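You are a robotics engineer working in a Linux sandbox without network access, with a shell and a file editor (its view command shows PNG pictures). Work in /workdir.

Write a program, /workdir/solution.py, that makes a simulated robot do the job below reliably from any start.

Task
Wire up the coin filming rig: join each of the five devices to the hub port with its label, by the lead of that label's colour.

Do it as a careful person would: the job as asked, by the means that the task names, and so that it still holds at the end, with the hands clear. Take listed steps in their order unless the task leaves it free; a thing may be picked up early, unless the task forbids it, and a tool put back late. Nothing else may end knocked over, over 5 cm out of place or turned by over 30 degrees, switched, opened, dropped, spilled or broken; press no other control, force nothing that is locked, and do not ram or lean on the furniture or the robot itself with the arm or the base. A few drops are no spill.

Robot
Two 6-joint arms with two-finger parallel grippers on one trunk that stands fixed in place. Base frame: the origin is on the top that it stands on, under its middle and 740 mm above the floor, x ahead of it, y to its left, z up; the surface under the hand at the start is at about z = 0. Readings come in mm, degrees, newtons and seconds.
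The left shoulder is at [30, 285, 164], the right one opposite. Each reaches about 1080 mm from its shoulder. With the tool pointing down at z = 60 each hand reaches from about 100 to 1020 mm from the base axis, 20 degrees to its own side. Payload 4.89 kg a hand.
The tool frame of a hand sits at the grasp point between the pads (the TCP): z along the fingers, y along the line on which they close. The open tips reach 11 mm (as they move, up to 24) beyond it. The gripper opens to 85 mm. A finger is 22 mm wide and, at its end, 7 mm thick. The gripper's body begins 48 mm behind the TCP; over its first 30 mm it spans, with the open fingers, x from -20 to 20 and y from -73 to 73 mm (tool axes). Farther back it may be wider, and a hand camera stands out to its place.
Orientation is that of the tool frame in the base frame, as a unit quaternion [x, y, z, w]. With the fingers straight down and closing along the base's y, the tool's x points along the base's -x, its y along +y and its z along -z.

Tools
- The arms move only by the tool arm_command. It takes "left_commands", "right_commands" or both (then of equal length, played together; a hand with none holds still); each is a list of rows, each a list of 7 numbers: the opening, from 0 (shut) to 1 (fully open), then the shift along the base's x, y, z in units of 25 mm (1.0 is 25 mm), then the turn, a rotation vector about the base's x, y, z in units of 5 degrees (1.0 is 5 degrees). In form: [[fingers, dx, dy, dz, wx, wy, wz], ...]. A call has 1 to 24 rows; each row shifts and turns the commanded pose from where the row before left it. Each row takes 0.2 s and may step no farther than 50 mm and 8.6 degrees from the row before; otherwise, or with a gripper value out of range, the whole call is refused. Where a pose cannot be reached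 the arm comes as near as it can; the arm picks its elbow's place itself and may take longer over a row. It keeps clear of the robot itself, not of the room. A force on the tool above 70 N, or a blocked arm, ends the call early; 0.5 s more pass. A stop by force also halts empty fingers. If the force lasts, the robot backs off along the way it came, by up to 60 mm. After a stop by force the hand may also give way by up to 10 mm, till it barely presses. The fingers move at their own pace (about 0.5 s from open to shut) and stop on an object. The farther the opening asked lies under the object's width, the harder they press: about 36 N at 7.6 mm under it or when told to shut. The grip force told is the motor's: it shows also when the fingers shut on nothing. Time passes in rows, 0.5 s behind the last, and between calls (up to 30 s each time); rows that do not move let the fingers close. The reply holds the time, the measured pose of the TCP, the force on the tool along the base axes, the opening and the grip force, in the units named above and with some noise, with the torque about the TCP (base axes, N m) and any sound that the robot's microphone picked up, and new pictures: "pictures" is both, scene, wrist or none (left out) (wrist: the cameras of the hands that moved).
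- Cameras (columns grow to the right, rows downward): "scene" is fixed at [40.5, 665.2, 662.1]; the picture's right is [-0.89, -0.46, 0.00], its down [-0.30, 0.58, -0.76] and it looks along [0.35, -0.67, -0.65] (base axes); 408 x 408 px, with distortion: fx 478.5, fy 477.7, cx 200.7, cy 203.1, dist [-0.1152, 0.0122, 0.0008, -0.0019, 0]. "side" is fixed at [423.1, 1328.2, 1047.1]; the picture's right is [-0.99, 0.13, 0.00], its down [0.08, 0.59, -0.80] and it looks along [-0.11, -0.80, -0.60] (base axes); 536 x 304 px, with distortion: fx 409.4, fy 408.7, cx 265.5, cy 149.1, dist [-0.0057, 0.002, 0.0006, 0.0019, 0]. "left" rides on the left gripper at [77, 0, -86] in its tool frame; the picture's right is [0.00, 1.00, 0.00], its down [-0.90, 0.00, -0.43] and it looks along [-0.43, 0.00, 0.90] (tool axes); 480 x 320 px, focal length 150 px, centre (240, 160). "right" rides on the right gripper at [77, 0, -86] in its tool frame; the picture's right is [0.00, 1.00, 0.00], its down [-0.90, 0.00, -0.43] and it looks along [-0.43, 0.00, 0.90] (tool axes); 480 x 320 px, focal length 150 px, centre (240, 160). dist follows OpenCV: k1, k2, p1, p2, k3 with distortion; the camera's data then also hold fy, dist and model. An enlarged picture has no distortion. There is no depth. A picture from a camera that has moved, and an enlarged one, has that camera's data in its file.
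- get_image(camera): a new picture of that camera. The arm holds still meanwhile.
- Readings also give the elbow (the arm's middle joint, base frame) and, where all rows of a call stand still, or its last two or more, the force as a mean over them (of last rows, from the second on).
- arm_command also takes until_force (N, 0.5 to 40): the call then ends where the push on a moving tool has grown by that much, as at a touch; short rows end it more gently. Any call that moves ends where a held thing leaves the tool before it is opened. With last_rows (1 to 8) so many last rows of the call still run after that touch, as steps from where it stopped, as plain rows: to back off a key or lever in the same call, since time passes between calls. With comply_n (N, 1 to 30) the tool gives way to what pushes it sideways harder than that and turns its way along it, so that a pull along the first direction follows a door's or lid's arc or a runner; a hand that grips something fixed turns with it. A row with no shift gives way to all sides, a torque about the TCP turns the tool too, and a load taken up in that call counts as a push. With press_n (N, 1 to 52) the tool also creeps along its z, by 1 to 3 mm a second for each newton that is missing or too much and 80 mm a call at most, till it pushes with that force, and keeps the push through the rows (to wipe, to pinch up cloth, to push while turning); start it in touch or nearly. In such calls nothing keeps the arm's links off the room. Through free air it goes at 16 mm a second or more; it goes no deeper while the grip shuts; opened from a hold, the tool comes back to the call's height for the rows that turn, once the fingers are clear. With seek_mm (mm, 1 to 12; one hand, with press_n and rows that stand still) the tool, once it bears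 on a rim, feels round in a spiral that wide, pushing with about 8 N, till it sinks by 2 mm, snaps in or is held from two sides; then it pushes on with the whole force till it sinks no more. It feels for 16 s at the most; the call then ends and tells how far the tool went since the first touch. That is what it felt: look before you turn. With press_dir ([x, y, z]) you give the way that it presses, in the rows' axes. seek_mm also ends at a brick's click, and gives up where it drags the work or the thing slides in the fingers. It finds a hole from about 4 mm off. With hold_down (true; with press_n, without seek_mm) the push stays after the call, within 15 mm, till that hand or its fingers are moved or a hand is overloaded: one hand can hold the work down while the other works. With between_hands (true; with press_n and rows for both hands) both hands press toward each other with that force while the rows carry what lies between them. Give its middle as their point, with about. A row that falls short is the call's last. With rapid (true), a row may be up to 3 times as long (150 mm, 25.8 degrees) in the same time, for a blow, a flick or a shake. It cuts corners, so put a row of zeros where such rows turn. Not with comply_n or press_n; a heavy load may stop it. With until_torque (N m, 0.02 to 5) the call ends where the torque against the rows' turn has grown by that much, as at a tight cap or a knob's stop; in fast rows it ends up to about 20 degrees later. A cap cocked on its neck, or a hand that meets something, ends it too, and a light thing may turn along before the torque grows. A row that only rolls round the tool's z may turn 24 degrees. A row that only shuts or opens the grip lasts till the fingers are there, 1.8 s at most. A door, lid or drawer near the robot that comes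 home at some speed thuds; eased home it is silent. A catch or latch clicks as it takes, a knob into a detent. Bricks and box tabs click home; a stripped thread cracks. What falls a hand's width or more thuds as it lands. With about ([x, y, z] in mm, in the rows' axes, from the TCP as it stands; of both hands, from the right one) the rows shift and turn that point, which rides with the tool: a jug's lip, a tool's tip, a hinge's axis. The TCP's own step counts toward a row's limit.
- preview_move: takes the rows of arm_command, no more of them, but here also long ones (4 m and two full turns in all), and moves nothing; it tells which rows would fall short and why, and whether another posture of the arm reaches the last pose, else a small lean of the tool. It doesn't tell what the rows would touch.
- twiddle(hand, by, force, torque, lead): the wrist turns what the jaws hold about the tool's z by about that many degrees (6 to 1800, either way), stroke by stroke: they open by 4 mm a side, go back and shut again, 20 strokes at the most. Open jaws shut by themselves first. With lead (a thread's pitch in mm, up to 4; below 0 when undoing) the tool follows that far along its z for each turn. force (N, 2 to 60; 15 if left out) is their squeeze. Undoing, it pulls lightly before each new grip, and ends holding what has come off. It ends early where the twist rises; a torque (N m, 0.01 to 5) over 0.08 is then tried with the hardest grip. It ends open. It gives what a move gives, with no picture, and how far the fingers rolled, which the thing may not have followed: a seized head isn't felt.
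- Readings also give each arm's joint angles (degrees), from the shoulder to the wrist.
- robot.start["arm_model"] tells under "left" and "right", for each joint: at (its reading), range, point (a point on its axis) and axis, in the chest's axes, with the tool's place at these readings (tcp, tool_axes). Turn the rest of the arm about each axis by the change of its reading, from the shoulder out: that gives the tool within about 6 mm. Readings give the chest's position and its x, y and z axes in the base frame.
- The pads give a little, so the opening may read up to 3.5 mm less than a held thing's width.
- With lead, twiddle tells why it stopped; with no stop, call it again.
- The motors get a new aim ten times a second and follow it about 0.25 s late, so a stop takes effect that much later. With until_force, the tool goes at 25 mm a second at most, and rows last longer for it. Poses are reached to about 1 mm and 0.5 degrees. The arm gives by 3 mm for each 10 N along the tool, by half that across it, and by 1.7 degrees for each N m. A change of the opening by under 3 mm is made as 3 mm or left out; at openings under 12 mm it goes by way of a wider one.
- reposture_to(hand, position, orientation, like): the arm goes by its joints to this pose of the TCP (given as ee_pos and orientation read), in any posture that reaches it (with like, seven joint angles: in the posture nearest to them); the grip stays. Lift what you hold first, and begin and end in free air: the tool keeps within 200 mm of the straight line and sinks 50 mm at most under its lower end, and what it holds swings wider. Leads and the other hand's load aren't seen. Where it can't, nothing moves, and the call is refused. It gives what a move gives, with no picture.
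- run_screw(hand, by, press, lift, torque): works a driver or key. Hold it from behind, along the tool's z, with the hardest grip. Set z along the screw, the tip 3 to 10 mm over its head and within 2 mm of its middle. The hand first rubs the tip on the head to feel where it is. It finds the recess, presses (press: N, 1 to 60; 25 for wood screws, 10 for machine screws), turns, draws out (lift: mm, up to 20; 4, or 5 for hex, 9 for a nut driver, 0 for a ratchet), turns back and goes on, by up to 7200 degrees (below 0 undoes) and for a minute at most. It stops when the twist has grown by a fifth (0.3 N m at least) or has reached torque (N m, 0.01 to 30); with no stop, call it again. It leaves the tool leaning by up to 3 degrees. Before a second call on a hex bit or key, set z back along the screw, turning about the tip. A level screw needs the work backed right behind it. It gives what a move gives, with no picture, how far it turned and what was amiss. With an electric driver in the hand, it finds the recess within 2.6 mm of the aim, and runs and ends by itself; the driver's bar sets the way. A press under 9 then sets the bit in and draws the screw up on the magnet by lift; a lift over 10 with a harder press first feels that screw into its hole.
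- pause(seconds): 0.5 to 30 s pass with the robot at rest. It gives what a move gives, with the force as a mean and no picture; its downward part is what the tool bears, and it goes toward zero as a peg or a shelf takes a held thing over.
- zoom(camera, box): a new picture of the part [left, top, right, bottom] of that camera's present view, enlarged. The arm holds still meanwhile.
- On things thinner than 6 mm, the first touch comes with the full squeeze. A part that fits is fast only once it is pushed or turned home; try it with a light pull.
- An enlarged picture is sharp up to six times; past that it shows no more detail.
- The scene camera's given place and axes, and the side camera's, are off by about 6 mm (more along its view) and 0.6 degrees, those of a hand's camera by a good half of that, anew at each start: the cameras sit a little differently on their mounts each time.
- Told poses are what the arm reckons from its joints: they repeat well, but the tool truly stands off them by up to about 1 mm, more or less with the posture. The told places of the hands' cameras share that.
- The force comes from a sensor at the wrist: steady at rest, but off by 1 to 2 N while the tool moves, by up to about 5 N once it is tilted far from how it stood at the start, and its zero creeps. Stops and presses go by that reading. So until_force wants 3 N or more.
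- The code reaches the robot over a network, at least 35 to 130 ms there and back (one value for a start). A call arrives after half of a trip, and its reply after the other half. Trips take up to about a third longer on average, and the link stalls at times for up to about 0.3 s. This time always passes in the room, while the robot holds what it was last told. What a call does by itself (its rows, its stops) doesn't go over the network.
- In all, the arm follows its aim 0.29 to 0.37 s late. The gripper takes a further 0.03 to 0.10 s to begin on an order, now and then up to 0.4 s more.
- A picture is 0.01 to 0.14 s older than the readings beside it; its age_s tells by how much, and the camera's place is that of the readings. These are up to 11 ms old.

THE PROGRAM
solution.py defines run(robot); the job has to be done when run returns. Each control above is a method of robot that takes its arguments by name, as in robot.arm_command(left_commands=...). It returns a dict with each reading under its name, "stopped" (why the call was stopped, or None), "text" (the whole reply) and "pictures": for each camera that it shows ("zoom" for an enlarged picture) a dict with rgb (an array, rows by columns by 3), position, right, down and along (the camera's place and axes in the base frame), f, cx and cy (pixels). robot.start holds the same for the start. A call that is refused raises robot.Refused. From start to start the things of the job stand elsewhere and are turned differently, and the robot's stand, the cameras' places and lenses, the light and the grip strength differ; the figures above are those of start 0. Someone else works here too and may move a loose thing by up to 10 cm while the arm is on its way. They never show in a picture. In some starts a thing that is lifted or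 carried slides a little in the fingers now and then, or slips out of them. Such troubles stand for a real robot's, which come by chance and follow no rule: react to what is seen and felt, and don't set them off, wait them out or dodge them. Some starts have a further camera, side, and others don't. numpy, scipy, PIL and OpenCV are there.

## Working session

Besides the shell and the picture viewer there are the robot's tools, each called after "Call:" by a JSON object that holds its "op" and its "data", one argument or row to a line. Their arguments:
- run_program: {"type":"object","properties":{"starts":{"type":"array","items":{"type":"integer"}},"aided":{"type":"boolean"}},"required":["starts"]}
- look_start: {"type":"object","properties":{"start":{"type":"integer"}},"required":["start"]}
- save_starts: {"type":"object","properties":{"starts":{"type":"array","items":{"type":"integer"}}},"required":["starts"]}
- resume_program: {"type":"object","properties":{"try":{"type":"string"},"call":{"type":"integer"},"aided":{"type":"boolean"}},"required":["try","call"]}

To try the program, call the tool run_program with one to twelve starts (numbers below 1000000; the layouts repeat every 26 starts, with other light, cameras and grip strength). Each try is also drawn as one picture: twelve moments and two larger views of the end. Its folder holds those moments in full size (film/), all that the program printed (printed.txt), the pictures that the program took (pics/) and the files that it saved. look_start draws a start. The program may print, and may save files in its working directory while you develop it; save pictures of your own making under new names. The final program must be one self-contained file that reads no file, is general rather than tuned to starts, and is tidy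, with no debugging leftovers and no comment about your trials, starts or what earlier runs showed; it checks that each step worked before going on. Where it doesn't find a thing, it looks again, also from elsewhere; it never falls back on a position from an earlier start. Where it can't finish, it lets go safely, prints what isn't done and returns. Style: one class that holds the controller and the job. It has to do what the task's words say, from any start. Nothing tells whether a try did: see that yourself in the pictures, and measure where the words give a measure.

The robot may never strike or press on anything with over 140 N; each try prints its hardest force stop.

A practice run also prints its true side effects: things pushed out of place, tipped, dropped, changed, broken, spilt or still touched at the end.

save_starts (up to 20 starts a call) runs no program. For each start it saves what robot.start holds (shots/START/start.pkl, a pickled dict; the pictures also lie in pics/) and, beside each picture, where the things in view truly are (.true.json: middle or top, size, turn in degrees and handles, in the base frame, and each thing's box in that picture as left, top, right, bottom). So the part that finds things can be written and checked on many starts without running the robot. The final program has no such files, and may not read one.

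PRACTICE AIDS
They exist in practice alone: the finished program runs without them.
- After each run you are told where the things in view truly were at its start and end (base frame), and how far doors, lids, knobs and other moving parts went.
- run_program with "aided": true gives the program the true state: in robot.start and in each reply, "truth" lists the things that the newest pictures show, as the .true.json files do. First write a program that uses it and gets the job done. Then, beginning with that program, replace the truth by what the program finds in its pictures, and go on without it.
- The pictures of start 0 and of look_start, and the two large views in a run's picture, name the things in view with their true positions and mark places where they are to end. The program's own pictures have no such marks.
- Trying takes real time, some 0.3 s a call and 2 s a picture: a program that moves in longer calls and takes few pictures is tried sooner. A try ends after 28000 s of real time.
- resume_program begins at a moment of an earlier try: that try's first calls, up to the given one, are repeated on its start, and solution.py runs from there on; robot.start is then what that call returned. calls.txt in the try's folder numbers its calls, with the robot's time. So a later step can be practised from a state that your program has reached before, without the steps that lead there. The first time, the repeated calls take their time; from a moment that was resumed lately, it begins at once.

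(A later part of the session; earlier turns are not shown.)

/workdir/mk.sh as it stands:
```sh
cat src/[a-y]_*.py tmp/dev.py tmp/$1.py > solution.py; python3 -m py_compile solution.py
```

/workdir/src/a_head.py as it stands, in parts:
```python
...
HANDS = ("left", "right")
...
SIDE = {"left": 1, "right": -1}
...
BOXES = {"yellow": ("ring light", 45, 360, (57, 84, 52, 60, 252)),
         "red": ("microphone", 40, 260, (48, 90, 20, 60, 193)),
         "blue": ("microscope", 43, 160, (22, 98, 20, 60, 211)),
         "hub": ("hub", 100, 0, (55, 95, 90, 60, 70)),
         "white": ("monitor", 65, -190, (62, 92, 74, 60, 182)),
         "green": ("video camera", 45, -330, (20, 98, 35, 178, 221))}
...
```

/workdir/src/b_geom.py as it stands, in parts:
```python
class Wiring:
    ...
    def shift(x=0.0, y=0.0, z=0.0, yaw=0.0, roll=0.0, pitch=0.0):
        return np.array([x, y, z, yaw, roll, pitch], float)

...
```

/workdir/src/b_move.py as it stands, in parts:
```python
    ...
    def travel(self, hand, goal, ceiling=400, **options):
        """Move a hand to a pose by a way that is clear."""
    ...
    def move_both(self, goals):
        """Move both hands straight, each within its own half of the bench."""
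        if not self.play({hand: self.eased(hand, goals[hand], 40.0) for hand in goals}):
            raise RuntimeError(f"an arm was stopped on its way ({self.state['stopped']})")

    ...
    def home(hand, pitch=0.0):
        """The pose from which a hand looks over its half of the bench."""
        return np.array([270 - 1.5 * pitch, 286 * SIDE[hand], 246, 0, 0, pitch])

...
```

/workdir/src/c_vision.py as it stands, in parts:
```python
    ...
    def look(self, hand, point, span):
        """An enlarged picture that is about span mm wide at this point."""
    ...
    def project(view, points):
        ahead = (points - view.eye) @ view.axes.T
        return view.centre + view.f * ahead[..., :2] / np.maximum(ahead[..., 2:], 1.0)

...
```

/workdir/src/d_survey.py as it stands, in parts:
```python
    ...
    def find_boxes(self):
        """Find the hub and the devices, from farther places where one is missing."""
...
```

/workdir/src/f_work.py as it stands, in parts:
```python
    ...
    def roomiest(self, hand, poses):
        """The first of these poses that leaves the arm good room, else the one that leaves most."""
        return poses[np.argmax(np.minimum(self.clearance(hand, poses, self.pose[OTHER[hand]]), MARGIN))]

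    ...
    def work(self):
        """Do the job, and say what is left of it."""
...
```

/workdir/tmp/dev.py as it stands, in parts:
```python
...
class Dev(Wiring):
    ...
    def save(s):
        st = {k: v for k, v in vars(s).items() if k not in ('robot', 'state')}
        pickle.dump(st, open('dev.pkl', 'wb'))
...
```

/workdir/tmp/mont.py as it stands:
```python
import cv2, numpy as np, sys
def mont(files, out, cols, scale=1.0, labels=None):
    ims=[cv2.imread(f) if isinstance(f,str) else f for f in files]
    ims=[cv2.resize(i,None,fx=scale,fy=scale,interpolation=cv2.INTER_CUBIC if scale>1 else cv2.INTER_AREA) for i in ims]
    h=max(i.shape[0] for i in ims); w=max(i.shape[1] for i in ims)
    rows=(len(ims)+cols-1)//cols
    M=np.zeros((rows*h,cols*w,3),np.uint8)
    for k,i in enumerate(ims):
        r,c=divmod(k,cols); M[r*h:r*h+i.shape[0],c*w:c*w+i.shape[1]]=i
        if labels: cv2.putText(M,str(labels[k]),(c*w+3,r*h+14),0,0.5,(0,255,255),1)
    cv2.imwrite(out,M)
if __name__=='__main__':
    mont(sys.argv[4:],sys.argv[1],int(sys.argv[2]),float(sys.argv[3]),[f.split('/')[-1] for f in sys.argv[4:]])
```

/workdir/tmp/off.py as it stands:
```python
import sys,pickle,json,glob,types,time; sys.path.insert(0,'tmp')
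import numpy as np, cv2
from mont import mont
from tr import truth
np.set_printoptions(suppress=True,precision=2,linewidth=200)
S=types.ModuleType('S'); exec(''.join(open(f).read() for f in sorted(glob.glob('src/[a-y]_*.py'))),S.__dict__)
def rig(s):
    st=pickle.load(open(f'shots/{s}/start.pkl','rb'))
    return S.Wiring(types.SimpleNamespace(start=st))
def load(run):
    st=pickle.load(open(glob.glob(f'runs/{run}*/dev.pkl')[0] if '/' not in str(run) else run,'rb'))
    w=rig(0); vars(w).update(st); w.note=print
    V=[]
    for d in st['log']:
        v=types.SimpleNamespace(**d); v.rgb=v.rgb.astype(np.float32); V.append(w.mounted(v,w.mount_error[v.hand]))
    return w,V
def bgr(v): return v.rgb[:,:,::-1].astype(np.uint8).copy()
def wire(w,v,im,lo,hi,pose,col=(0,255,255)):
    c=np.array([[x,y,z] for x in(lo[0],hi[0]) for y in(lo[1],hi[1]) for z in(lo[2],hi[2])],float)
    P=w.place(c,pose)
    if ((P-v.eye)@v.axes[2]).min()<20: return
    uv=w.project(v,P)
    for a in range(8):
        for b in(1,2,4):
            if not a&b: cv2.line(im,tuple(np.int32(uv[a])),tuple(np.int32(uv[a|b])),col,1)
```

View /workdir/runs/037_start260/film.png

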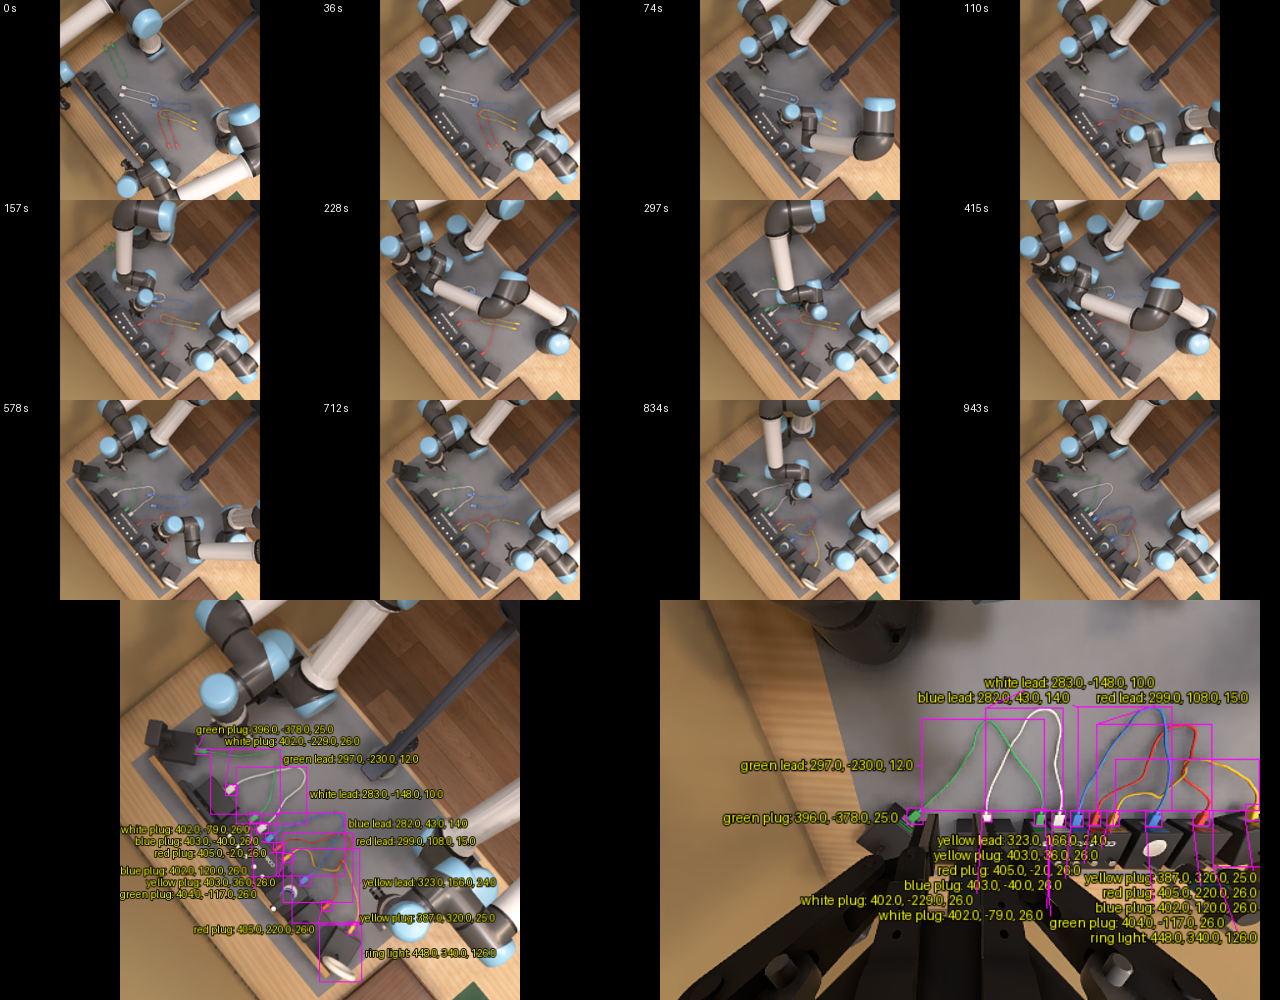

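View /workdir/runs/037_start270/film.png

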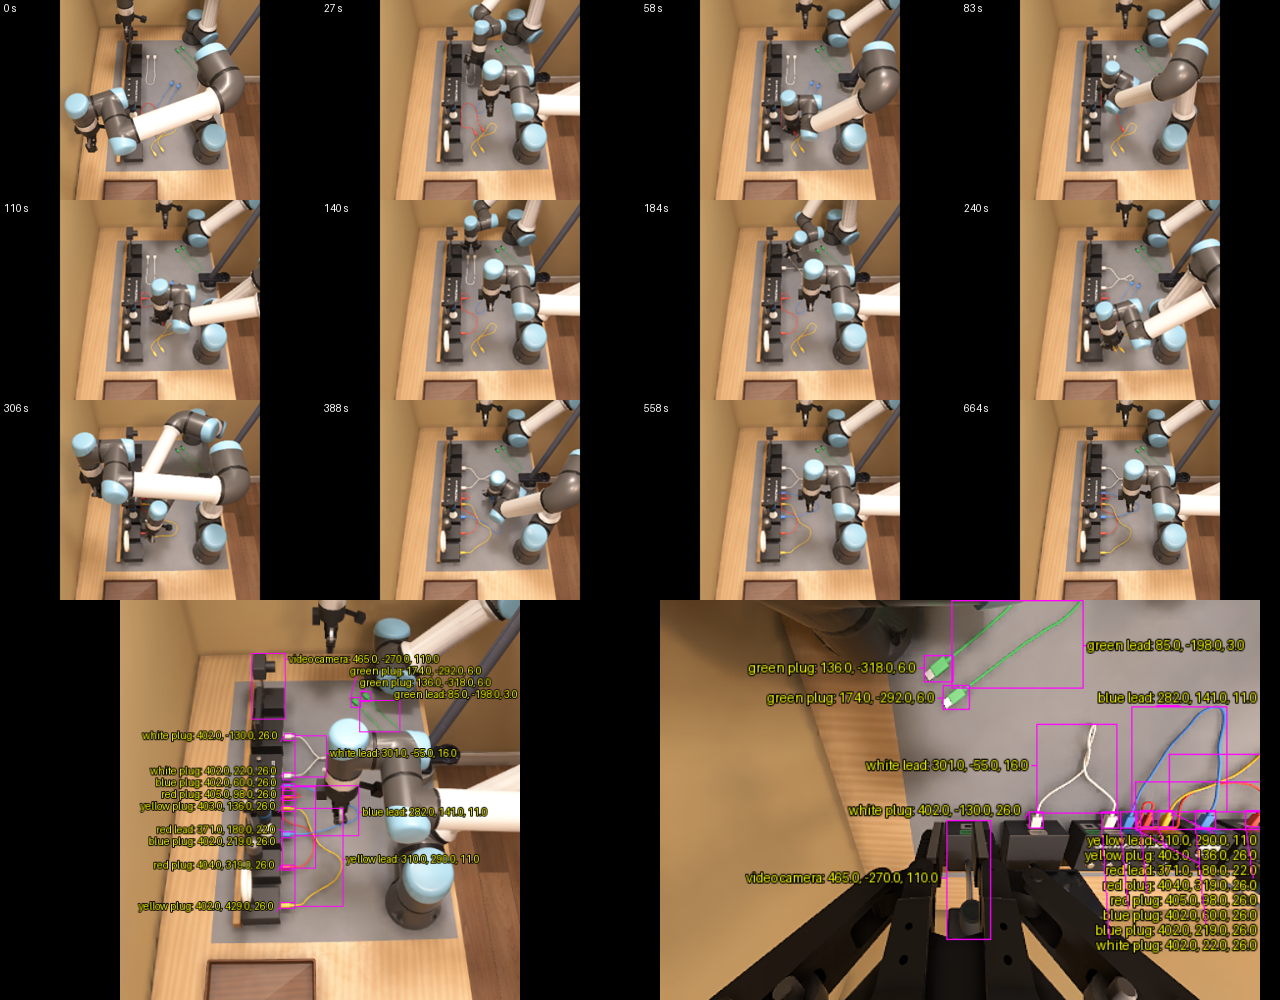

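```bash
cd /workdir; cp solution.py tmp/final_v1.py; ls runs/037_start270 runs/037_start270/pics | head -20; ls runs/037_start270/pics | wc -l; tail -5 runs/037_start270/calls.txt; cat tmp/pl.py; cat tmp/tops.py; cat tmp/n.sh
```

```text
runs/037_start270:
calls.txt
film
film.png
pics
printed.txt
solution.py

runs/037_start270/pics:
000_left.json
000_left.png
000_right.json
000_right.png
000_scene.json
000_scene.png
000_side.json
000_side.png
003_zoom.json
003_zoom.png
004_zoom.json
382
347 657.6 s zoom
348 657.7 s zoom
349 657.8 s zoom
350 657.8 s zoom
351 663.6 s arm_command
# replay the planner on a logged survey: pl.py RUNDIR clock
import sys; sys.path.insert(0,'tmp')
from off import *
def at(run,clock,filled=None):
    w,V=load(f'runs/{run}/dev.pkl'); w.random=np.random.default_rng(0); w.misses=[]
    L=[v for v in V if v.tag=='look_round' and v.clock<clock+0.6][-8:]
    if filled is not None: w.filled=set(filled)
    pass
    w.pose={h:w.home(h) for h in S.HANDS}
    return w,L
if __name__=='__main__':
    w,L=at(sys.argv[1],float(sys.argv[2]),eval(sys.argv[3]) if len(sys.argv)>3 else None)
    t=time.time(); ch=[w.chart(L[:4]),w.chart(L[4:])]; plugs=w.loose_plugs(ch); print(time.time()-t,[(p.colour,p.pose[[0,1,3]].round(),round(p.quality,2)) for p in plugs])
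    t=time.time(); w.choose(plugs); print(time.time()-t)
    for p in plugs:
        t=time.time(); st=w.shift_step(p,np.inf); print(p.colour,p.pose[[0,1,3]].round(),p.costs.min().round(),st and (st.width,st.hand,st.grasp[3:],st.pose[[0,1,3]].round(),st.goal[[0,1,3]].round()),round(time.time()-t,1))
    t=time.time(); print('ends',[(p.colour,p.pose[[0,1,3]].round()) for p in w.loose_ends(ch)],time.time()-t)
# tops.py RUN clock,clock,... [scale] [cols]: top views of the surveys
import sys; sys.path.insert(0,'tmp')
from off import *
def top(w,views,x0=40,x1=440,y0=-480,y1=500,s=1.0):
    cells=np.moveaxis(np.mgrid[x1:x0:-1/s,y1:y0:-1/s,6:7][...,0],0,-1)
    out=np.zeros(cells.shape[:2]+(3,),np.uint8); best=np.full(cells.shape[:2],1e9)
    for v in views:
        px=np.float32(w.project(v,cells)-.5); ok=(px>0).all(2)&(px<2*w.middle(v)-1).all(2)
        d=np.linalg.norm(cells-v.eye,axis=2); ok&=d<best; best[ok]=d[ok]
        out[ok]=cv2.remap(bgr(v),px,None,cv2.INTER_LINEAR)[ok]
    return out
if __name__=='__main__':
    w,V=load(f'runs/{sys.argv[1]}/dev.pkl'); L=[v for v in V if v.tag=='look_round']
    P=[[v for v in L if v.clock<float(c)+.6][-8:] for c in sys.argv[2].split(',')]
    mont([top(w,p,s=float(sys.argv[3]) if len(sys.argv)>3 else .6) for p in P],'tmp/m1.png',int(sys.argv[4]) if len(sys.argv)>4 else 2,1,[round(p[0].clock) for p in P])
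# n.sh RUNDIR [all] : condensed notes
f() { sed 's/array//g; s/stopped in row \([0-9]*\) ([a-z ]*): /r\1 /; s/the force on the tool changed.*/F/; s/  */ /g; s/np.float64//g; s/(\[/[/g; s/\])/]/g; s/\. / /g; s/\.\]/]/g; s/\.,/,/g; s/\[ /[/g; s/plan //; s/_step//; s/.\(left\|right\).,/\1/; s/,//g' runs/$1/notes.txt | cut -c1-150; }
if [ -n "$2" ]; then f $1; else f $1 | grep -vE "loose|\] plug \[|slip|\] port|pushed.*snap|inspect"; fi
```

```bash
cd /workdir; ls runs/037_start260/film; python3 - <<'E'
import cv2,glob,numpy as np
fs=sorted(glob.glob('/workdir/runs/037_start260/film/*'))
print(cv2.imread(fs[0]).shape)
ims=[cv2.imread(f) for f in fs]
sel=[ims[i] for i in (3,5,7,8)]
h,w=sel[0].shape[:2]
out=np.hstack([cv2.resize(im[int(.05*h):int(.6*h),:int(.5*w)],None,fx=320/(.5*w),fy=320/(.5*w),interpolation=cv2.INTER_CUBIC) for im in sel])
cv2.imwrite('/workdir/tmp/m1.png',out)
E
sed -i 's/        if a and isinstance(a\[0\], str) and a\[0\] in (.SETBACK., .filled.).*/        pass/' tmp/dev.py
cat > tmp/x4.py <<'E'
def print(*a, **k):
    import builtins
    if 'file' in k: builtins.print(*a, **k)
    else: builtins.print(str(a[0])[9:45].replace('the ', '') if str(a[0]).startswith('Setback') else ' '.join(map(str, a)), end='; ')
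def run(robot):
    w = Dev(robot)
    try: w.work()
    finally: w.save(); print('real', round(time.time() - w.t0))
E
sh mk.sh x4
```

```text
00_0s.png
01_36s.png
02_74s.png
03_110s.png
04_157s.png
05_228s.png
06_297s.png
07_415s.png
08_578s.png
09_712s.png
10_834s.png
11_943s.png
(400, 640, 3)
```

View /workdir/tmp/m1.png

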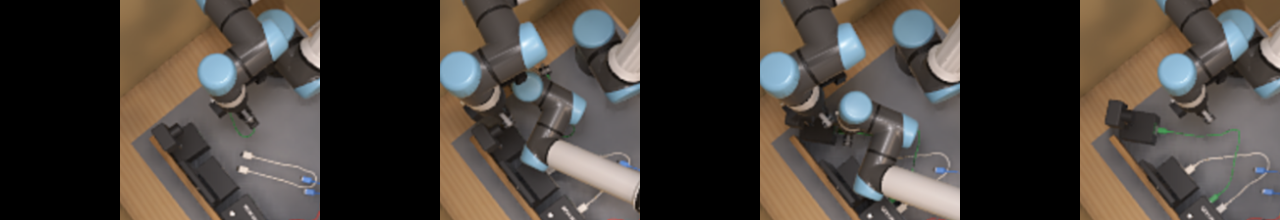

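Call:
{"op": "run_program", "data": {
  "starts": [260,270]
}}

```text
start 260: the program ran to its end; ended at 561 s after 401 calls; force stops 0; side effects: none; picture: runs/038_start260/film.png
truly, at the start (base frame, mm): yellow lead middle [211.0, 103.0, 3.0]; yellow plug middle [140.0, 200.0, 6.0], turned 26.0 degrees; yellow plug middle [167.0, 228.0, 6.0], turned 22.0 degrees; red lead middle [286.0, 107.0, 4.0]; red plug middle [311.0, 240.0, 6.0], turned -19.0 degrees; red plug middle [350.0, 214.0, 6.0], turned -16.0 degrees; blue lead middle [169.0, 52.0, 3.0]; blue plug middle [244.0, -59.0, 6.0], turned -145.0 degrees; blue plug middle [258.0, -26.0, 6.0], turned -140.0 degrees; white lead middle [281.0, -117.0, 3.0]; white plug middle [336.0, -233.0, 6.0], turned -144.0 degrees; white plug middle [373.0, -206.0, 6.0], turned -144.0 degrees; green lead middle [272.0, -369.0, 3.0]; green plug middle [222.0, -489.0, 6.0], turned 168.0 degrees; green plug middle [267.0, -499.0, 6.0], turned 168.0 degrees; video microscope middle [465.0, 120.0, 105.0], turned -90.0 degrees
truly, at the end (base frame, mm): yellow lead middle [298.0, 160.0, 18.0]; yellow plug middle [386.0, 320.0, 25.0], turned -71.0 degrees; yellow plug middle [403.0, 36.0, 26.0], turned -90.0 degrees; red lead middle [315.0, 105.0, 22.0]; red plug middle [405.0, 220.0, 26.0], turned -90.0 degrees; red plug middle [405.0, -2.0, 26.0], turned -90.0 degrees; blue lead middle [282.0, 43.0, 21.0]; blue plug middle [403.0, -40.0, 26.0], turned -90.0 degrees; blue plug middle [402.0, 120.0, 26.0], turned -90.0 degrees; white lead middle [285.0, -155.0, 10.0]; white plug middle [402.0, -230.0, 26.0], turned -90.0 degrees; white plug middle [402.0, -79.0, 26.0], turned -89.0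 degrees; green lead middle [294.0, -243.0, 13.0]; green plug middle [404.0, -372.0, 26.0], turned -94.0 degrees; green plug middle [404.0, -117.0, 26.0], turned -89.0 degrees; ring light middle [447.0, 340.0, 126.0], turned -71.0 degrees
right arm was stopped on its way; real 1298;

start 270: the program ran to its end; ended at 837 s after 597 calls; force stops 0; side effects: none; picture: runs/038_start270/film.png
truly, at the start (base frame, mm): yellow lead middle [286.0, 322.0, 3.0]; yellow plug middle [299.0, 406.0, 6.0], turned 31.0 degrees; yellow plug middle [339.0, 430.0, 6.0], turned 31.0 degrees; red lead middle [368.0, 203.0, 4.0]; red plug middle [292.0, 293.0, 6.0], turned 29.0 degrees; red plug middle [332.0, 315.0, 6.0], turned 29.0 degrees; blue lead middle [269.0, 98.0, 3.0]; blue plug middle [188.0, 0.0, 6.0], turned 151.0 degrees; blue plug middle [228.0, -23.0, 6.0], turned 151.0 degrees; white lead middle [358.0, -113.0, 3.0]; white plug middle [331.0, -238.0, 6.0], turned 178.0 degrees; white plug middle [377.0, -240.0, 6.0], turned 178.0 degrees; green lead middle [85.0, -198.0, 3.0]; green plug middle [136.0, -318.0, 6.0], turned -146.0 degrees; green plug middle [174.0, -292.0, 6.0], turned -146.0 degrees; ring light middle [450.0, 429.0, 126.0], turned -89.0 degrees
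truly, at the end (base frame, mm): yellow lead middle [311.0, 290.0, 11.0]; yellow plug middle [401.0, 428.0, 26.0], turned -88.0 degrees; yellow plug middle [403.0, 136.0, 26.0], turned -91.0 degrees; red lead middle [380.0, 179.0, 22.0]; red plug middle [404.0, 319.0, 26.0], turned -89.0 degrees; red plug middle [405.0, 98.0, 26.0], turned -90.0 degrees; blue lead middle [282.0, 141.0, 12.0]; blue plug middle [402.0, 60.0, 26.0], turned -90.0 degrees; blue plug middle [402.0, 220.0, 26.0], turned -90.0 degrees; white lead middle [306.0, -64.0, 13.0]; white plug middle [402.0, -130.0, 26.0], turned -91.0 degrees; white plug middle [402.0, 22.0, 26.0], turned -89.0 degrees; green lead middle [294.0, -139.0, 16.0]; green plug middle [404.0, -270.0, 26.0], turned -90.0 degrees; green plug middle [404.0, -16.0, 26.0], turned -90.0 degrees; video camera middle [466.0, -270.0, 110.0], turned -90.0 degrees
blue plug does not go into m; red plug is not as it was seen.; something lies beside red lead.; red lead is not as it was seen.; real 1914;
```

```bash
cd /workdir; cat > tmp/x8.py <<'E'
def run(robot):
    w = Dev(robot)
    w.move_both({hand: [w.shift(*w.pose[hand][:2], 330), w.home(hand) + w.shift(z=70)] for hand in HANDS})
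    w.find_boxes(); print({k: v[[0, 1, 3]].round().tolist() for k, v in w.boxes.items()}, w.bench)
    for hand, name in (('left', 'yellow'), ('right', 'green')):
        b = w.boxes[name]
        for off in ([150, 60 * SIDE[hand]], [120, 110 * SIDE[hand]]):
            poses = [w.shift(b[0] + off[0], b[1] + off[1], z, yaw, 0, p) for z in (300, 330) for yaw in (0, 30, -30) for p in (0, 10)]
            goal = w.roomiest(hand, poses)
            try:
                w.travel(hand, goal); w.look(hand, [b[0] + 110, b[1], 15], 300)
            except RuntimeError as e: print(e)
        w.travel(hand, w.home(hand))
    w.save()
E
sh mk.sh x8
```

```text
(no output)
```

Call:
{"op": "run_program", "data": {
  "starts": [260,4,1]
}}

```text
start 260: the program ran to its end; ended at 21 s after 18 calls; force stops 0; side effects: none; picture: runs/039_start260/film.png
truly, at the start (base frame, mm): yellow lead middle [211.0, 103.0, 3.0]; yellow plug middle [140.0, 200.0, 6.0], turned 26.0 degrees; yellow plug middle [167.0, 228.0, 6.0], turned 22.0 degrees; red lead middle [286.0, 107.0, 4.0]; red plug middle [311.0, 240.0, 6.0], turned -19.0 degrees; red plug middle [350.0, 214.0, 6.0], turned -16.0 degrees; blue lead middle [169.0, 52.0, 3.0]; blue plug middle [244.0, -59.0, 6.0], turned -145.0 degrees; blue plug middle [258.0, -26.0, 6.0], turned -140.0 degrees; white lead middle [281.0, -117.0, 3.0]; white plug middle [336.0, -233.0, 6.0], turned -144.0 degrees; white plug middle [373.0, -206.0, 6.0], turned -144.0 degrees; green lead middle [272.0, -369.0, 3.0]; green plug middle [222.0, -489.0, 6.0], turned 168.0 degrees; green plug middle [267.0, -499.0, 6.0], turned 168.0 degrees; video microscope middle [465.0, 120.0, 105.0], turned -90.0 degrees
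truly, at the end (base frame, mm): yellow lead middle [211.0, 103.0, 3.0]; yellow plug middle [140.0, 200.0, 6.0], turned 26.0 degrees; yellow plug middle [167.0, 228.0, 6.0], turned 22.0 degrees; red lead middle [286.0, 107.0, 4.0]; red plug middle [311.0, 240.0, 6.0], turned -19.0 degrees; red plug middle [350.0, 214.0, 6.0], turned -16.0 degrees; blue lead middle [169.0, 52.0, 3.0]; blue plug middle [244.0, -59.0, 6.0], turned -145.0 degrees; blue plug middle [258.0, -26.0, 6.0], turned -140.0 degrees; white lead middle [281.0, -117.0, 3.0]; white plug middle [336.0, -233.0, 6.0], turned -144.0 degrees; white plug middle [373.0, -206.0, 6.0], turned -144.0 degrees; green lead middle [272.0, -369.0, 3.0]; green plug middle [222.0, -489.0, 6.0], turned 168.0 degrees; green plug middle [267.0, -499.0, 6.0], turned 168.0 degrees; ring light middle [441.0, 338.0, 126.0], turned -71.0 degrees
{'hub': [404.0, -45.0, -2.0], 'blue': [411.0, 121.0, -0.0], 'yellow': [388.0, 322.0, 19.0], 'red': [410.0, 221.0, 0.0], 'green': [401.0, -373.0, -4.0], 'white': [412.0, -236.0, 0.0]} [412.43 -41.16]

start 4: the program ran to its end; ended at 21 s after 18 calls; force stops 0; side effects: none; picture: runs/039_start4/film.png
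truly, at the start (base frame, mm): yellow lead middle [303.0, 198.0, 3.0]; yellow plug middle [283.0, 296.0, 6.0], turned 37.0 degrees; yellow plug middle [320.0, 324.0, 6.0], turned 37.0 degrees; red lead middle [281.0, 9.0, 3.0]; red plug middle [315.0, 135.0, 6.0], turned -25.0 degrees; red plug middle [356.0, 116.0, 6.0], turned -25.0 degrees; blue lead middle [179.0, 8.0, 3.0]; blue plug middle [204.0, -117.0, 6.0], turned -158.0 degrees; blue plug middle [246.0, -101.0, 6.0], turned -157.0 degrees; white lead middle [364.0, -114.0, 3.0]; white plug middle [294.0, -218.0, 6.0], turned 151.0 degrees; white plug middle [335.0, -240.0, 6.0], turned 151.0 degrees; green lead middle [248.0, -371.0, 3.0]; video camera middle [459.0, -373.0, 110.0], turned -86.0 degrees; microphone middle [465.0, 220.0, 96.0], turned -90.0 degrees; video microscope middle [465.0, 120.0, 105.0], turned -90.0 degrees
truly, at the end (base frame, mm): yellow lead middle [303.0, 198.0, 3.0]; yellow plug middle [283.0, 296.0, 6.0], turned 37.0 degrees; yellow plug middle [320.0, 324.0, 6.0], turned 37.0 degrees; red lead middle [281.0, 9.0, 3.0]; red plug middle [315.0, 135.0, 6.0], turned -25.0 degrees; red plug middle [356.0, 116.0, 6.0], turned -25.0 degrees; blue lead middle [179.0, 8.0, 3.0]; blue plug middle [204.0, -117.0, 6.0], turned -158.0 degrees; blue plug middle [246.0, -101.0, 6.0], turned -157.0 degrees; white lead middle [364.0, -114.0, 3.0]; white plug middle [294.0, -218.0, 6.0], turned 151.0 degrees; white plug middle [335.0, -240.0, 6.0], turned 151.0 degrees; green lead middle [248.0, -371.0, 3.0]; green plug middle [231.0, -499.0, 6.0], turned -177.0 degrees; green plug middle [277.0, -497.0, 6.0], turned -177.0 degrees; video camera middle [459.0, -373.0, 110.0], turned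 -86.0 degrees
{'hub': [411.0, -44.0, -0.0], 'yellow': [412.0, 332.0, 3.0], 'blue': [417.0, 124.0, -0.0], 'red': [415.0, 224.0, -0.0], 'green': [405.0, -374.0, 4.0], 'white': [409.0, -231.0, -0.0]} [417.19 -38.66]

start 1: the program ran to its end; ended at 19 s after 16 calls; force stops 0; side effects: none; picture: runs/039_start1/film.png
truly, at the start (base frame, mm): yellow lead middle [313.0, 328.0, 10.0]; yellow plug middle [246.0, 415.0, 6.0], turned 28.0 degrees; yellow plug middle [287.0, 437.0, 6.0], turned 28.0 degrees; red lead middle [213.0, 174.0, 6.0]; red plug middle [175.0, 297.0, 6.0], turned 2.0 degrees; red plug middle [223.0, 305.0, 6.0], turned 7.0 degrees; blue lead middle [200.0, 174.0, 3.0]; blue plug middle [115.0, 79.0, 6.0], turned 150.0 degrees; blue plug middle [154.0, 55.0, 6.0], turned 151.0 degrees; white lead middle [266.0, 51.0, 4.0]; white plug middle [242.0, -71.0, 7.0], turned 177.0 degrees; white plug middle [282.0, -77.0, 6.0], turned 176.0 degrees; green lead middle [222.0, -89.0, 3.0]; green plug middle [138.0, -188.0, 6.0], turned 151.0 degrees; green plug middle [178.0, -212.0, 6.0], turned 150.0 degrees; preview monitor middle [398.0, -134.0, 91.0], turned -90.0 degrees
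truly, at the end (base frame, mm): yellow lead middle [313.0, 328.0, 10.0]; yellow plug middle [246.0, 415.0, 6.0], turned 28.0 degrees; yellow plug middle [287.0, 437.0, 6.0], turned 28.0 degrees; red lead middle [213.0, 174.0, 6.0]; red plug middle [175.0, 297.0, 6.0], turned 2.0 degrees; red plug middle [223.0, 305.0, 6.0], turned 7.0 degrees; blue lead middle [200.0, 174.0, 3.0]; blue plug middle [115.0, 79.0, 6.0], turned 150.0 degrees; blue plug middle [154.0, 55.0, 6.0], turned 151.0 degrees; white lead middle [266.0, 51.0, 4.0]; white plug middle [242.0, -71.0, 7.0], turned 177.0 degrees; white plug middle [282.0, -77.0, 6.0], turned 176.0 degrees; green lead middle [222.0, -89.0, 3.0]; green plug middle [138.0, -188.0, 6.0], turned 151.0 degrees; green plug middle [178.0, -212.0, 6.0], turned 150.0 degrees; video camera middle [404.0, -277.0, 110.0], turned -87.0 degrees
{'hub': [361.0, 65.0, 0.0], 'red': [359.0, 321.0, -0.0], 'yellow': [338.0, 427.0, 10.0], 'blue': [340.0, 223.0, -0.0], 'white': [344.0, -137.0, -0.0], 'green': [351.0, -279.0, 3.0]} [361.75  61.93]
the right arm has no clear way
```

```bash
cd /workdir; cat > tmp/t10.py <<'E'
import sys; sys.path.insert(0,'tmp')
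from off import *
ims=[];lab=[]
for run in ('039_start260','039_start4'):
    w,V=load(f'runs/{run}/dev.pkl')
    for v in [v for v in V if v.tag=='run']:
        name='yellow' if v.hand=='left' else 'green'; b=w.boxes[name]; hub=w.bench[1]
        im=bgr(v); half=S.BOXES[name][1]
        wire(w,v,im,[0,-half,-26],[100,half,34],b)
        for y in range(-420,461,20):
            for z,c in ((0,(0,0,255)),(20,(0,255,0))):
                u=w.project(v,np.array([w.bench[0]+103,hub+y,z],float))
                if np.isfinite(u).all() and abs(u).max()<2000:
                    cv2.circle(im,tuple(np.int32(u)),2,c,-1)
                    if z and y%40==0: cv2.putText(im,str(y),tuple(np.int32(u)+[-12,22]),0,.4,c,1)
        ims.append(im);lab.append(f'{run[9:]} {name}')
mont(ims,'tmp/m1.png',4,.66,lab)
E
python3 tmp/t10.py
```

```text
(no output)
```

View /workdir/tmp/m1.png

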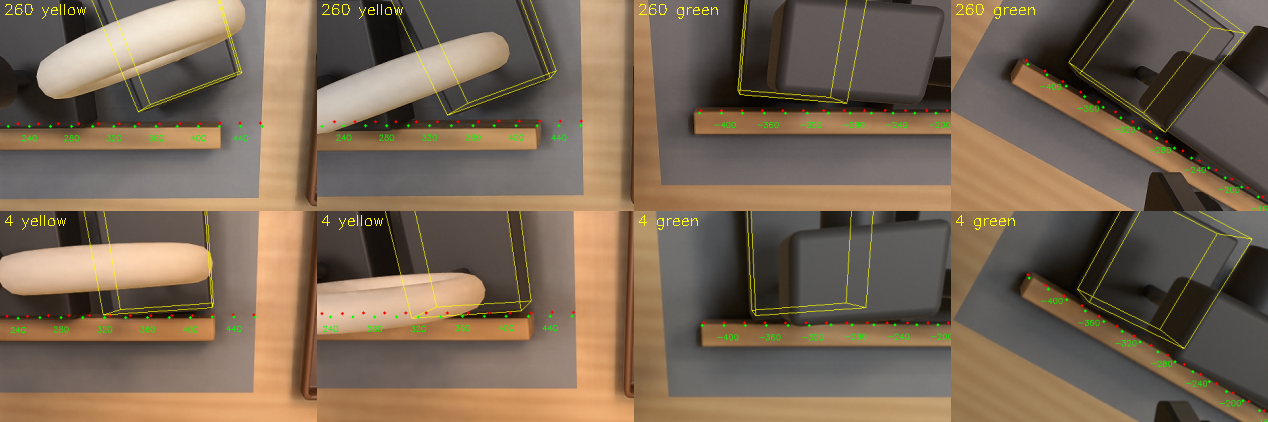

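```bash
cd /workdir; python3 - <<'E'
import glob,re
for f in sorted(glob.glob('runs/03[048]_*/notes.txt')):
    L=open(f).read().splitlines()
    for i,l in enumerate(L):
        if 'plan plug_step green green' in l and 'None' not in l:
            hand=re.search(r"'(left|right)'",l).group(1); rest=l[l.index(hand):]
            nums=re.findall(r'\[(.*?)\]',rest)
            out=[f[5:-10].replace('start',''),l[:l.index(']')+1],hand,'p',nums[0].split()[-1],'park',nums[1].split()[0]]
            for m in L[i+1:i+14]:
                if 'plan' in m or 'inspect' in m: break
                if '] port' in m: out.append('yaw '+re.findall(r'\[(.*?)\]',m)[1].split()[-1])
                if 'pushed' in m:
                    v=re.findall(r'\[(.*?)\]',m)[1].split(); out.append(f'P({float(v[0]):.1f},{float(v[1]):.1f},{float(v[2]):.1f}){"S" if "snap" in m else ""}')
                if 'SETBACK' in m: out.append('SB')
            print(*out)
E
```

```text
030_1 [327] left p -15. park 380., yaw 2.1 P(11.9,1.0,-0.3)S
030_14 [254] left p -15. park 560., yaw 0.01 P(5.7,-0.6,-0.4)S
030_16 [400] left p -15. park 380., yaw -0.56 P(1.7,-0.3,-0.2)S
030_19 [428] left p -15. park 560., SB SB SB SB
030_19 [477] left p -15. park 560., SB SB
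030_19 [554] left p -15. park 380., yaw -7.28 P(40.7,-5.3,-0.4)S
030_20 [388] right p -11. park 270., yaw -0.8 P(2.0,0.0,-0.5)S
030_21 [581] left p -11. park 380., yaw 6.56 P(24.0,0.5,-0.5)S
030_22 [398] right p -11. park 270., yaw -0.2 P(5.7,0.4,-1.0)S
030_23 [182] left p -15. park 560., yaw -0.5 P(0.3,-0.3,-0.7)S
030_24 [241] left p -8. park 560., yaw 7.04 P(35.3,1.9,-0.5)S
030_25 [621] left p -15. park 380., yaw -13.11 P(18.2,-5.6,-0.6)S
030_4 [375] left p -15. park 380., yaw 3.73 P(5.2,0.9,-0.6)S
030_9 [559] left p -15. park 380., yaw 1.18 P(12.1,0.7,-0.9)S
034_104 [334] left p -15. park 560., yaw -4.19 P(15.8,-4.4,-0.0)S
034_106 [474] left p -15. park 560., yaw -0.33 P(1.8,0.4,-0.6)S
034_109 [397] left p -15. park 380., yaw -16.79 P(12.0,-5.2,-1.0)S
034_110 [268] left p -8. park 380., yaw 1.08 P(15.0,0.6,-0.1) P(15.1,0.6,-0.2) P(15.1,0.6,-0.2) SB
034_110 [352] left p -11. park 560., yaw 0.71 P(20.1,0.2,-0.3)S
034_111 [347] left p -15. park 380., yaw -1.68 P(11.7,-1.6,-1.1)S
034_114 [650] left p -20. park 380., yaw -0.23 P(1.7,-0.5,-0.8)S
034_115 [532] right p -8. park 270., yaw -0.32 P(1.3,0.4,-0.8)S
034_119 [268] left p -20. park 560., yaw 2.88 P(4.9,1.0,-0.8)S
034_120 [403] left p -20. park 380., yaw -0.47 P(1.5,-0.0,0.2)S
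034_121 [680] left p -4. park 560., yaw -17.01 P(12.7,-6.0,-0.5)S
034_124 [504] right p -8. park 270., yaw -1.07 P(5.2,-0.1,-1.6)S
034_127 [176] left p -15. park 560., yaw -0.19 P(2.2,-0.0,-0.7)S
038_260 [293] left p -11. park 560., yaw -4.05 P(11.9,-4.9,-0.2)S
038_270 [658] left p -20. park 380., yaw 0.22 P(4.9,-0.4,-1.1)S
```

```bash
cd /workdir; for r in 260 264 265 266; do echo $r; cat runs/037_start$r/printed.txt | cut -c1-60| head -3; done; grep -n -i "stop" runs/037_start264/calls.txt | head; sed -n 1,3p runs/037_start264/calls.txt; ls runs/037_start260/pics | tail -3; python3 -c "
import json;print(json.load(open('/workdir/runs/037_start260/pics/003_zoom.json')))"
```

```text
260
Setback: the green plug does not go into the video camera.
Setback: the left arm has no clear way.
Setback: the left arm has no clear way.
264
Setback: the left arm was stopped on its way (stopped in row
Setback: something lies beside the blue lead.
Setback: the green plug does not go into the video camera.
265
266
Setback: the green plug does not go into the video camera.
1 3.4 s arm_command
2 5.1 s arm_command
3 5.2 s zoom
756_zoom.png
757_zoom.json
757_zoom.png
{'position': [189.6, 285.7, 332.8], 'right': [-0.0016, 1.0, -0.0001], 'down': [0.7604, 0.0013, 0.6494], 'along': [0.6494, 0.001, -0.7604], 'f': 522.6, 'cx': -10.4, 'cy': 219.1, 'age_s': 0.045}
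```

```bash
cd /workdir; cat > tmp/near.py <<'E'
# near.py RUN ylo yhi [from to]: the low zoom pictures of a final run near a place
import sys,json,glob,cv2,re; sys.path.insert(0,'tmp')
from mont import mont
run=sys.argv[1]; lo,hi=map(float,sys.argv[2:4]); t0,t1=(map(float,sys.argv[4:6]) if len(sys.argv)>4 else (0,1e9))
zt=[float(l.split()[1]) for l in open(f'runs/{run}/calls.txt') if 'zoom' in l]
fs=sorted(glob.glob(f'runs/{run}/pics/*_zoom.json'),key=lambda f:int(f.split('/')[-1].split('_')[0]))
assert len(zt)==len(fs),(len(zt),len(fs))
ims=[];lab=[]
for f,t in zip(fs,zt):
    d=json.load(open(f)); p=d['position']
    if lo<p[1]<hi and p[2]<260 and p[0]>200 and t0<t<t1: ims.append(cv2.imread(f[:-4]+'png')); lab.append(f'{t:.0f} {[round(x) for x in p]}')
print(len(ims)); mont(ims[:16],'tmp/m1.png',4,.62,lab[:16])
E
python3 tmp/near.py 037_start260 -480 -270 280 600; awk '$2>330 && $2<470 && $4!="zoom"{printf "%s:%s ",$1,$2}' runs/037_start260/calls.txt
```

```text
2
225:331.4 226:333.5 229:338.6 230:339.9 231:341.2 232:343.1 233:344.4 234:347.0 235:348.2 236:353.5 237:358.8 238:361.6 239:366.0 240:367.0 241:368.4 242:370.3 243:372.8 244:374.4 257:378.2 258:379.8 259:381.7 260:385.8 262:388.3 264:389.7 265:391.0 266:392.8 267:394.3 268:395.8 269:401.2 270:404.9 271:410.1 272:412.4 273:414.9 274:419.4 275:421.3 276:422.9 289:426.6 290:428.3 291:431.3 292:435.6 294:440.6 295:443.5 296:445.2 309:449.0 310:450.7 311:453.6 312:458.0 314:463.1 315:465.9 316:467.6 
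```

View /workdir/tmp/m1.png

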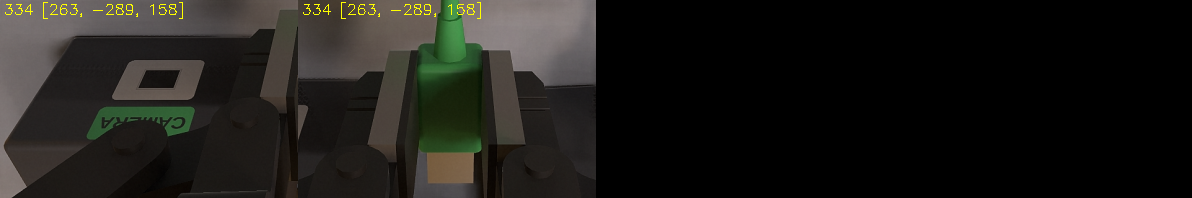

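```bash
cd /workdir; cat > tmp/seq.py <<'E'
# seq.py RUN t,t,...: zoom pictures of a final run looking at the video camera / any y
import sys,json,glob,cv2,numpy as np; sys.path.insert(0,'tmp')
from mont import mont
run=sys.argv[1]; target=np.array(eval(sys.argv[2]),float); t0,t1=map(float,sys.argv[3:5])
zt=[float(l.split()[1]) for l in open(f'runs/{run}/calls.txt') if 'zoom' in l]
fs=sorted(glob.glob(f'runs/{run}/pics/*_zoom.json'),key=lambda f:int(f.split('/')[-1].split('_')[0]))
ims=[];lab=[]
for f,t in zip(fs,zt):
    d=json.load(open(f)); q=np.array([d['right'],d['down'],d['along']])@(target-d['position'])
    u=np.array([d['cx'],d['cy']])+d['f']*q[:2]/q[2]
    if t0<t<t1 and q[2]>0 and abs(u[0]-240)<130 and abs(u[1]-160)<110 and q[2]/d['f']<.5: ims.append(cv2.imread(f[:-4]+'png')); lab.append(f'{t:.0f}')
print(len(ims)); mont(ims[:12],'tmp/m1.png',4,.62,lab[:12])
E
python3 tmp/seq.py 037_start260 "[400,-372,26]" 335 600
```

```text
10
```

View /workdir/tmp/m1.png

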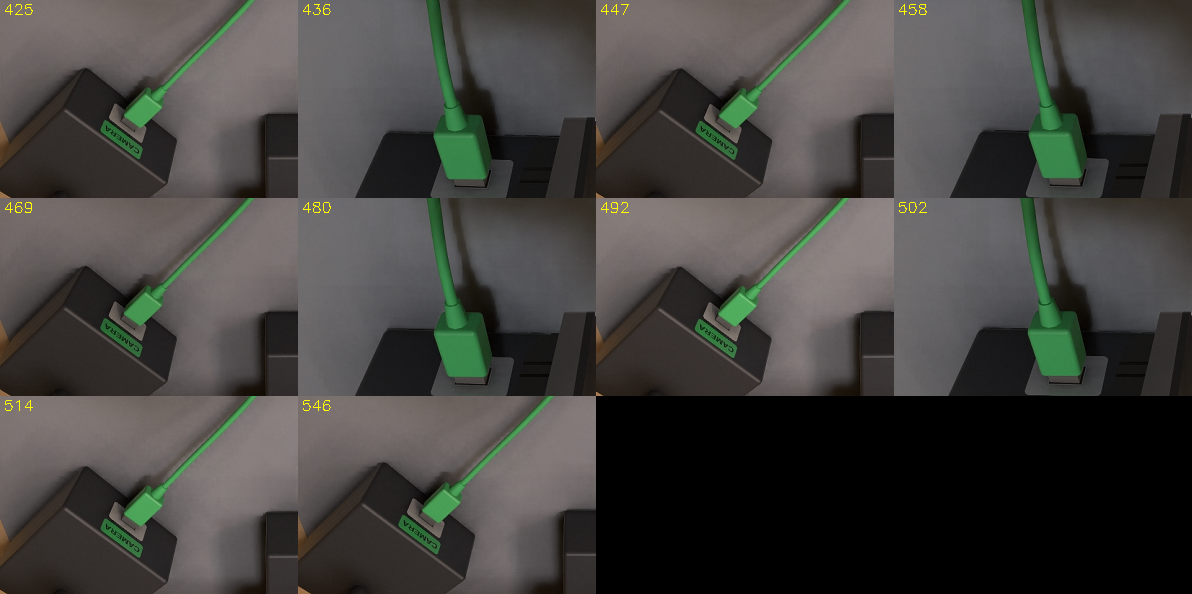

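```bash
cd /workdir; python3 - <<'E'
import sys,json,glob,cv2,numpy as np; sys.path.insert(0,'tmp')
from mont import mont
run='037_start260'
zt=[float(l.split()[1]) for l in open(f'runs/{run}/calls.txt') if 'zoom' in l]
fs=sorted(glob.glob(f'runs/{run}/pics/*_zoom.json'),key=lambda f:int(f.split('/')[-1].split('_')[0]))
ims=[];lab=[]
for f,t in zip(fs,zt):
    d=json.load(open(f))
    if 335<t<400 and d['position'][1]<0: ims.append(cv2.imread(f[:-4]+'png')); lab.append(f'{t:.0f} {np.round(d["position"]).astype(int)}')
print(len(ims)); mont(ims[:12],'tmp/m1.png',4,.62,lab[:12])
E
```

```text
8
```

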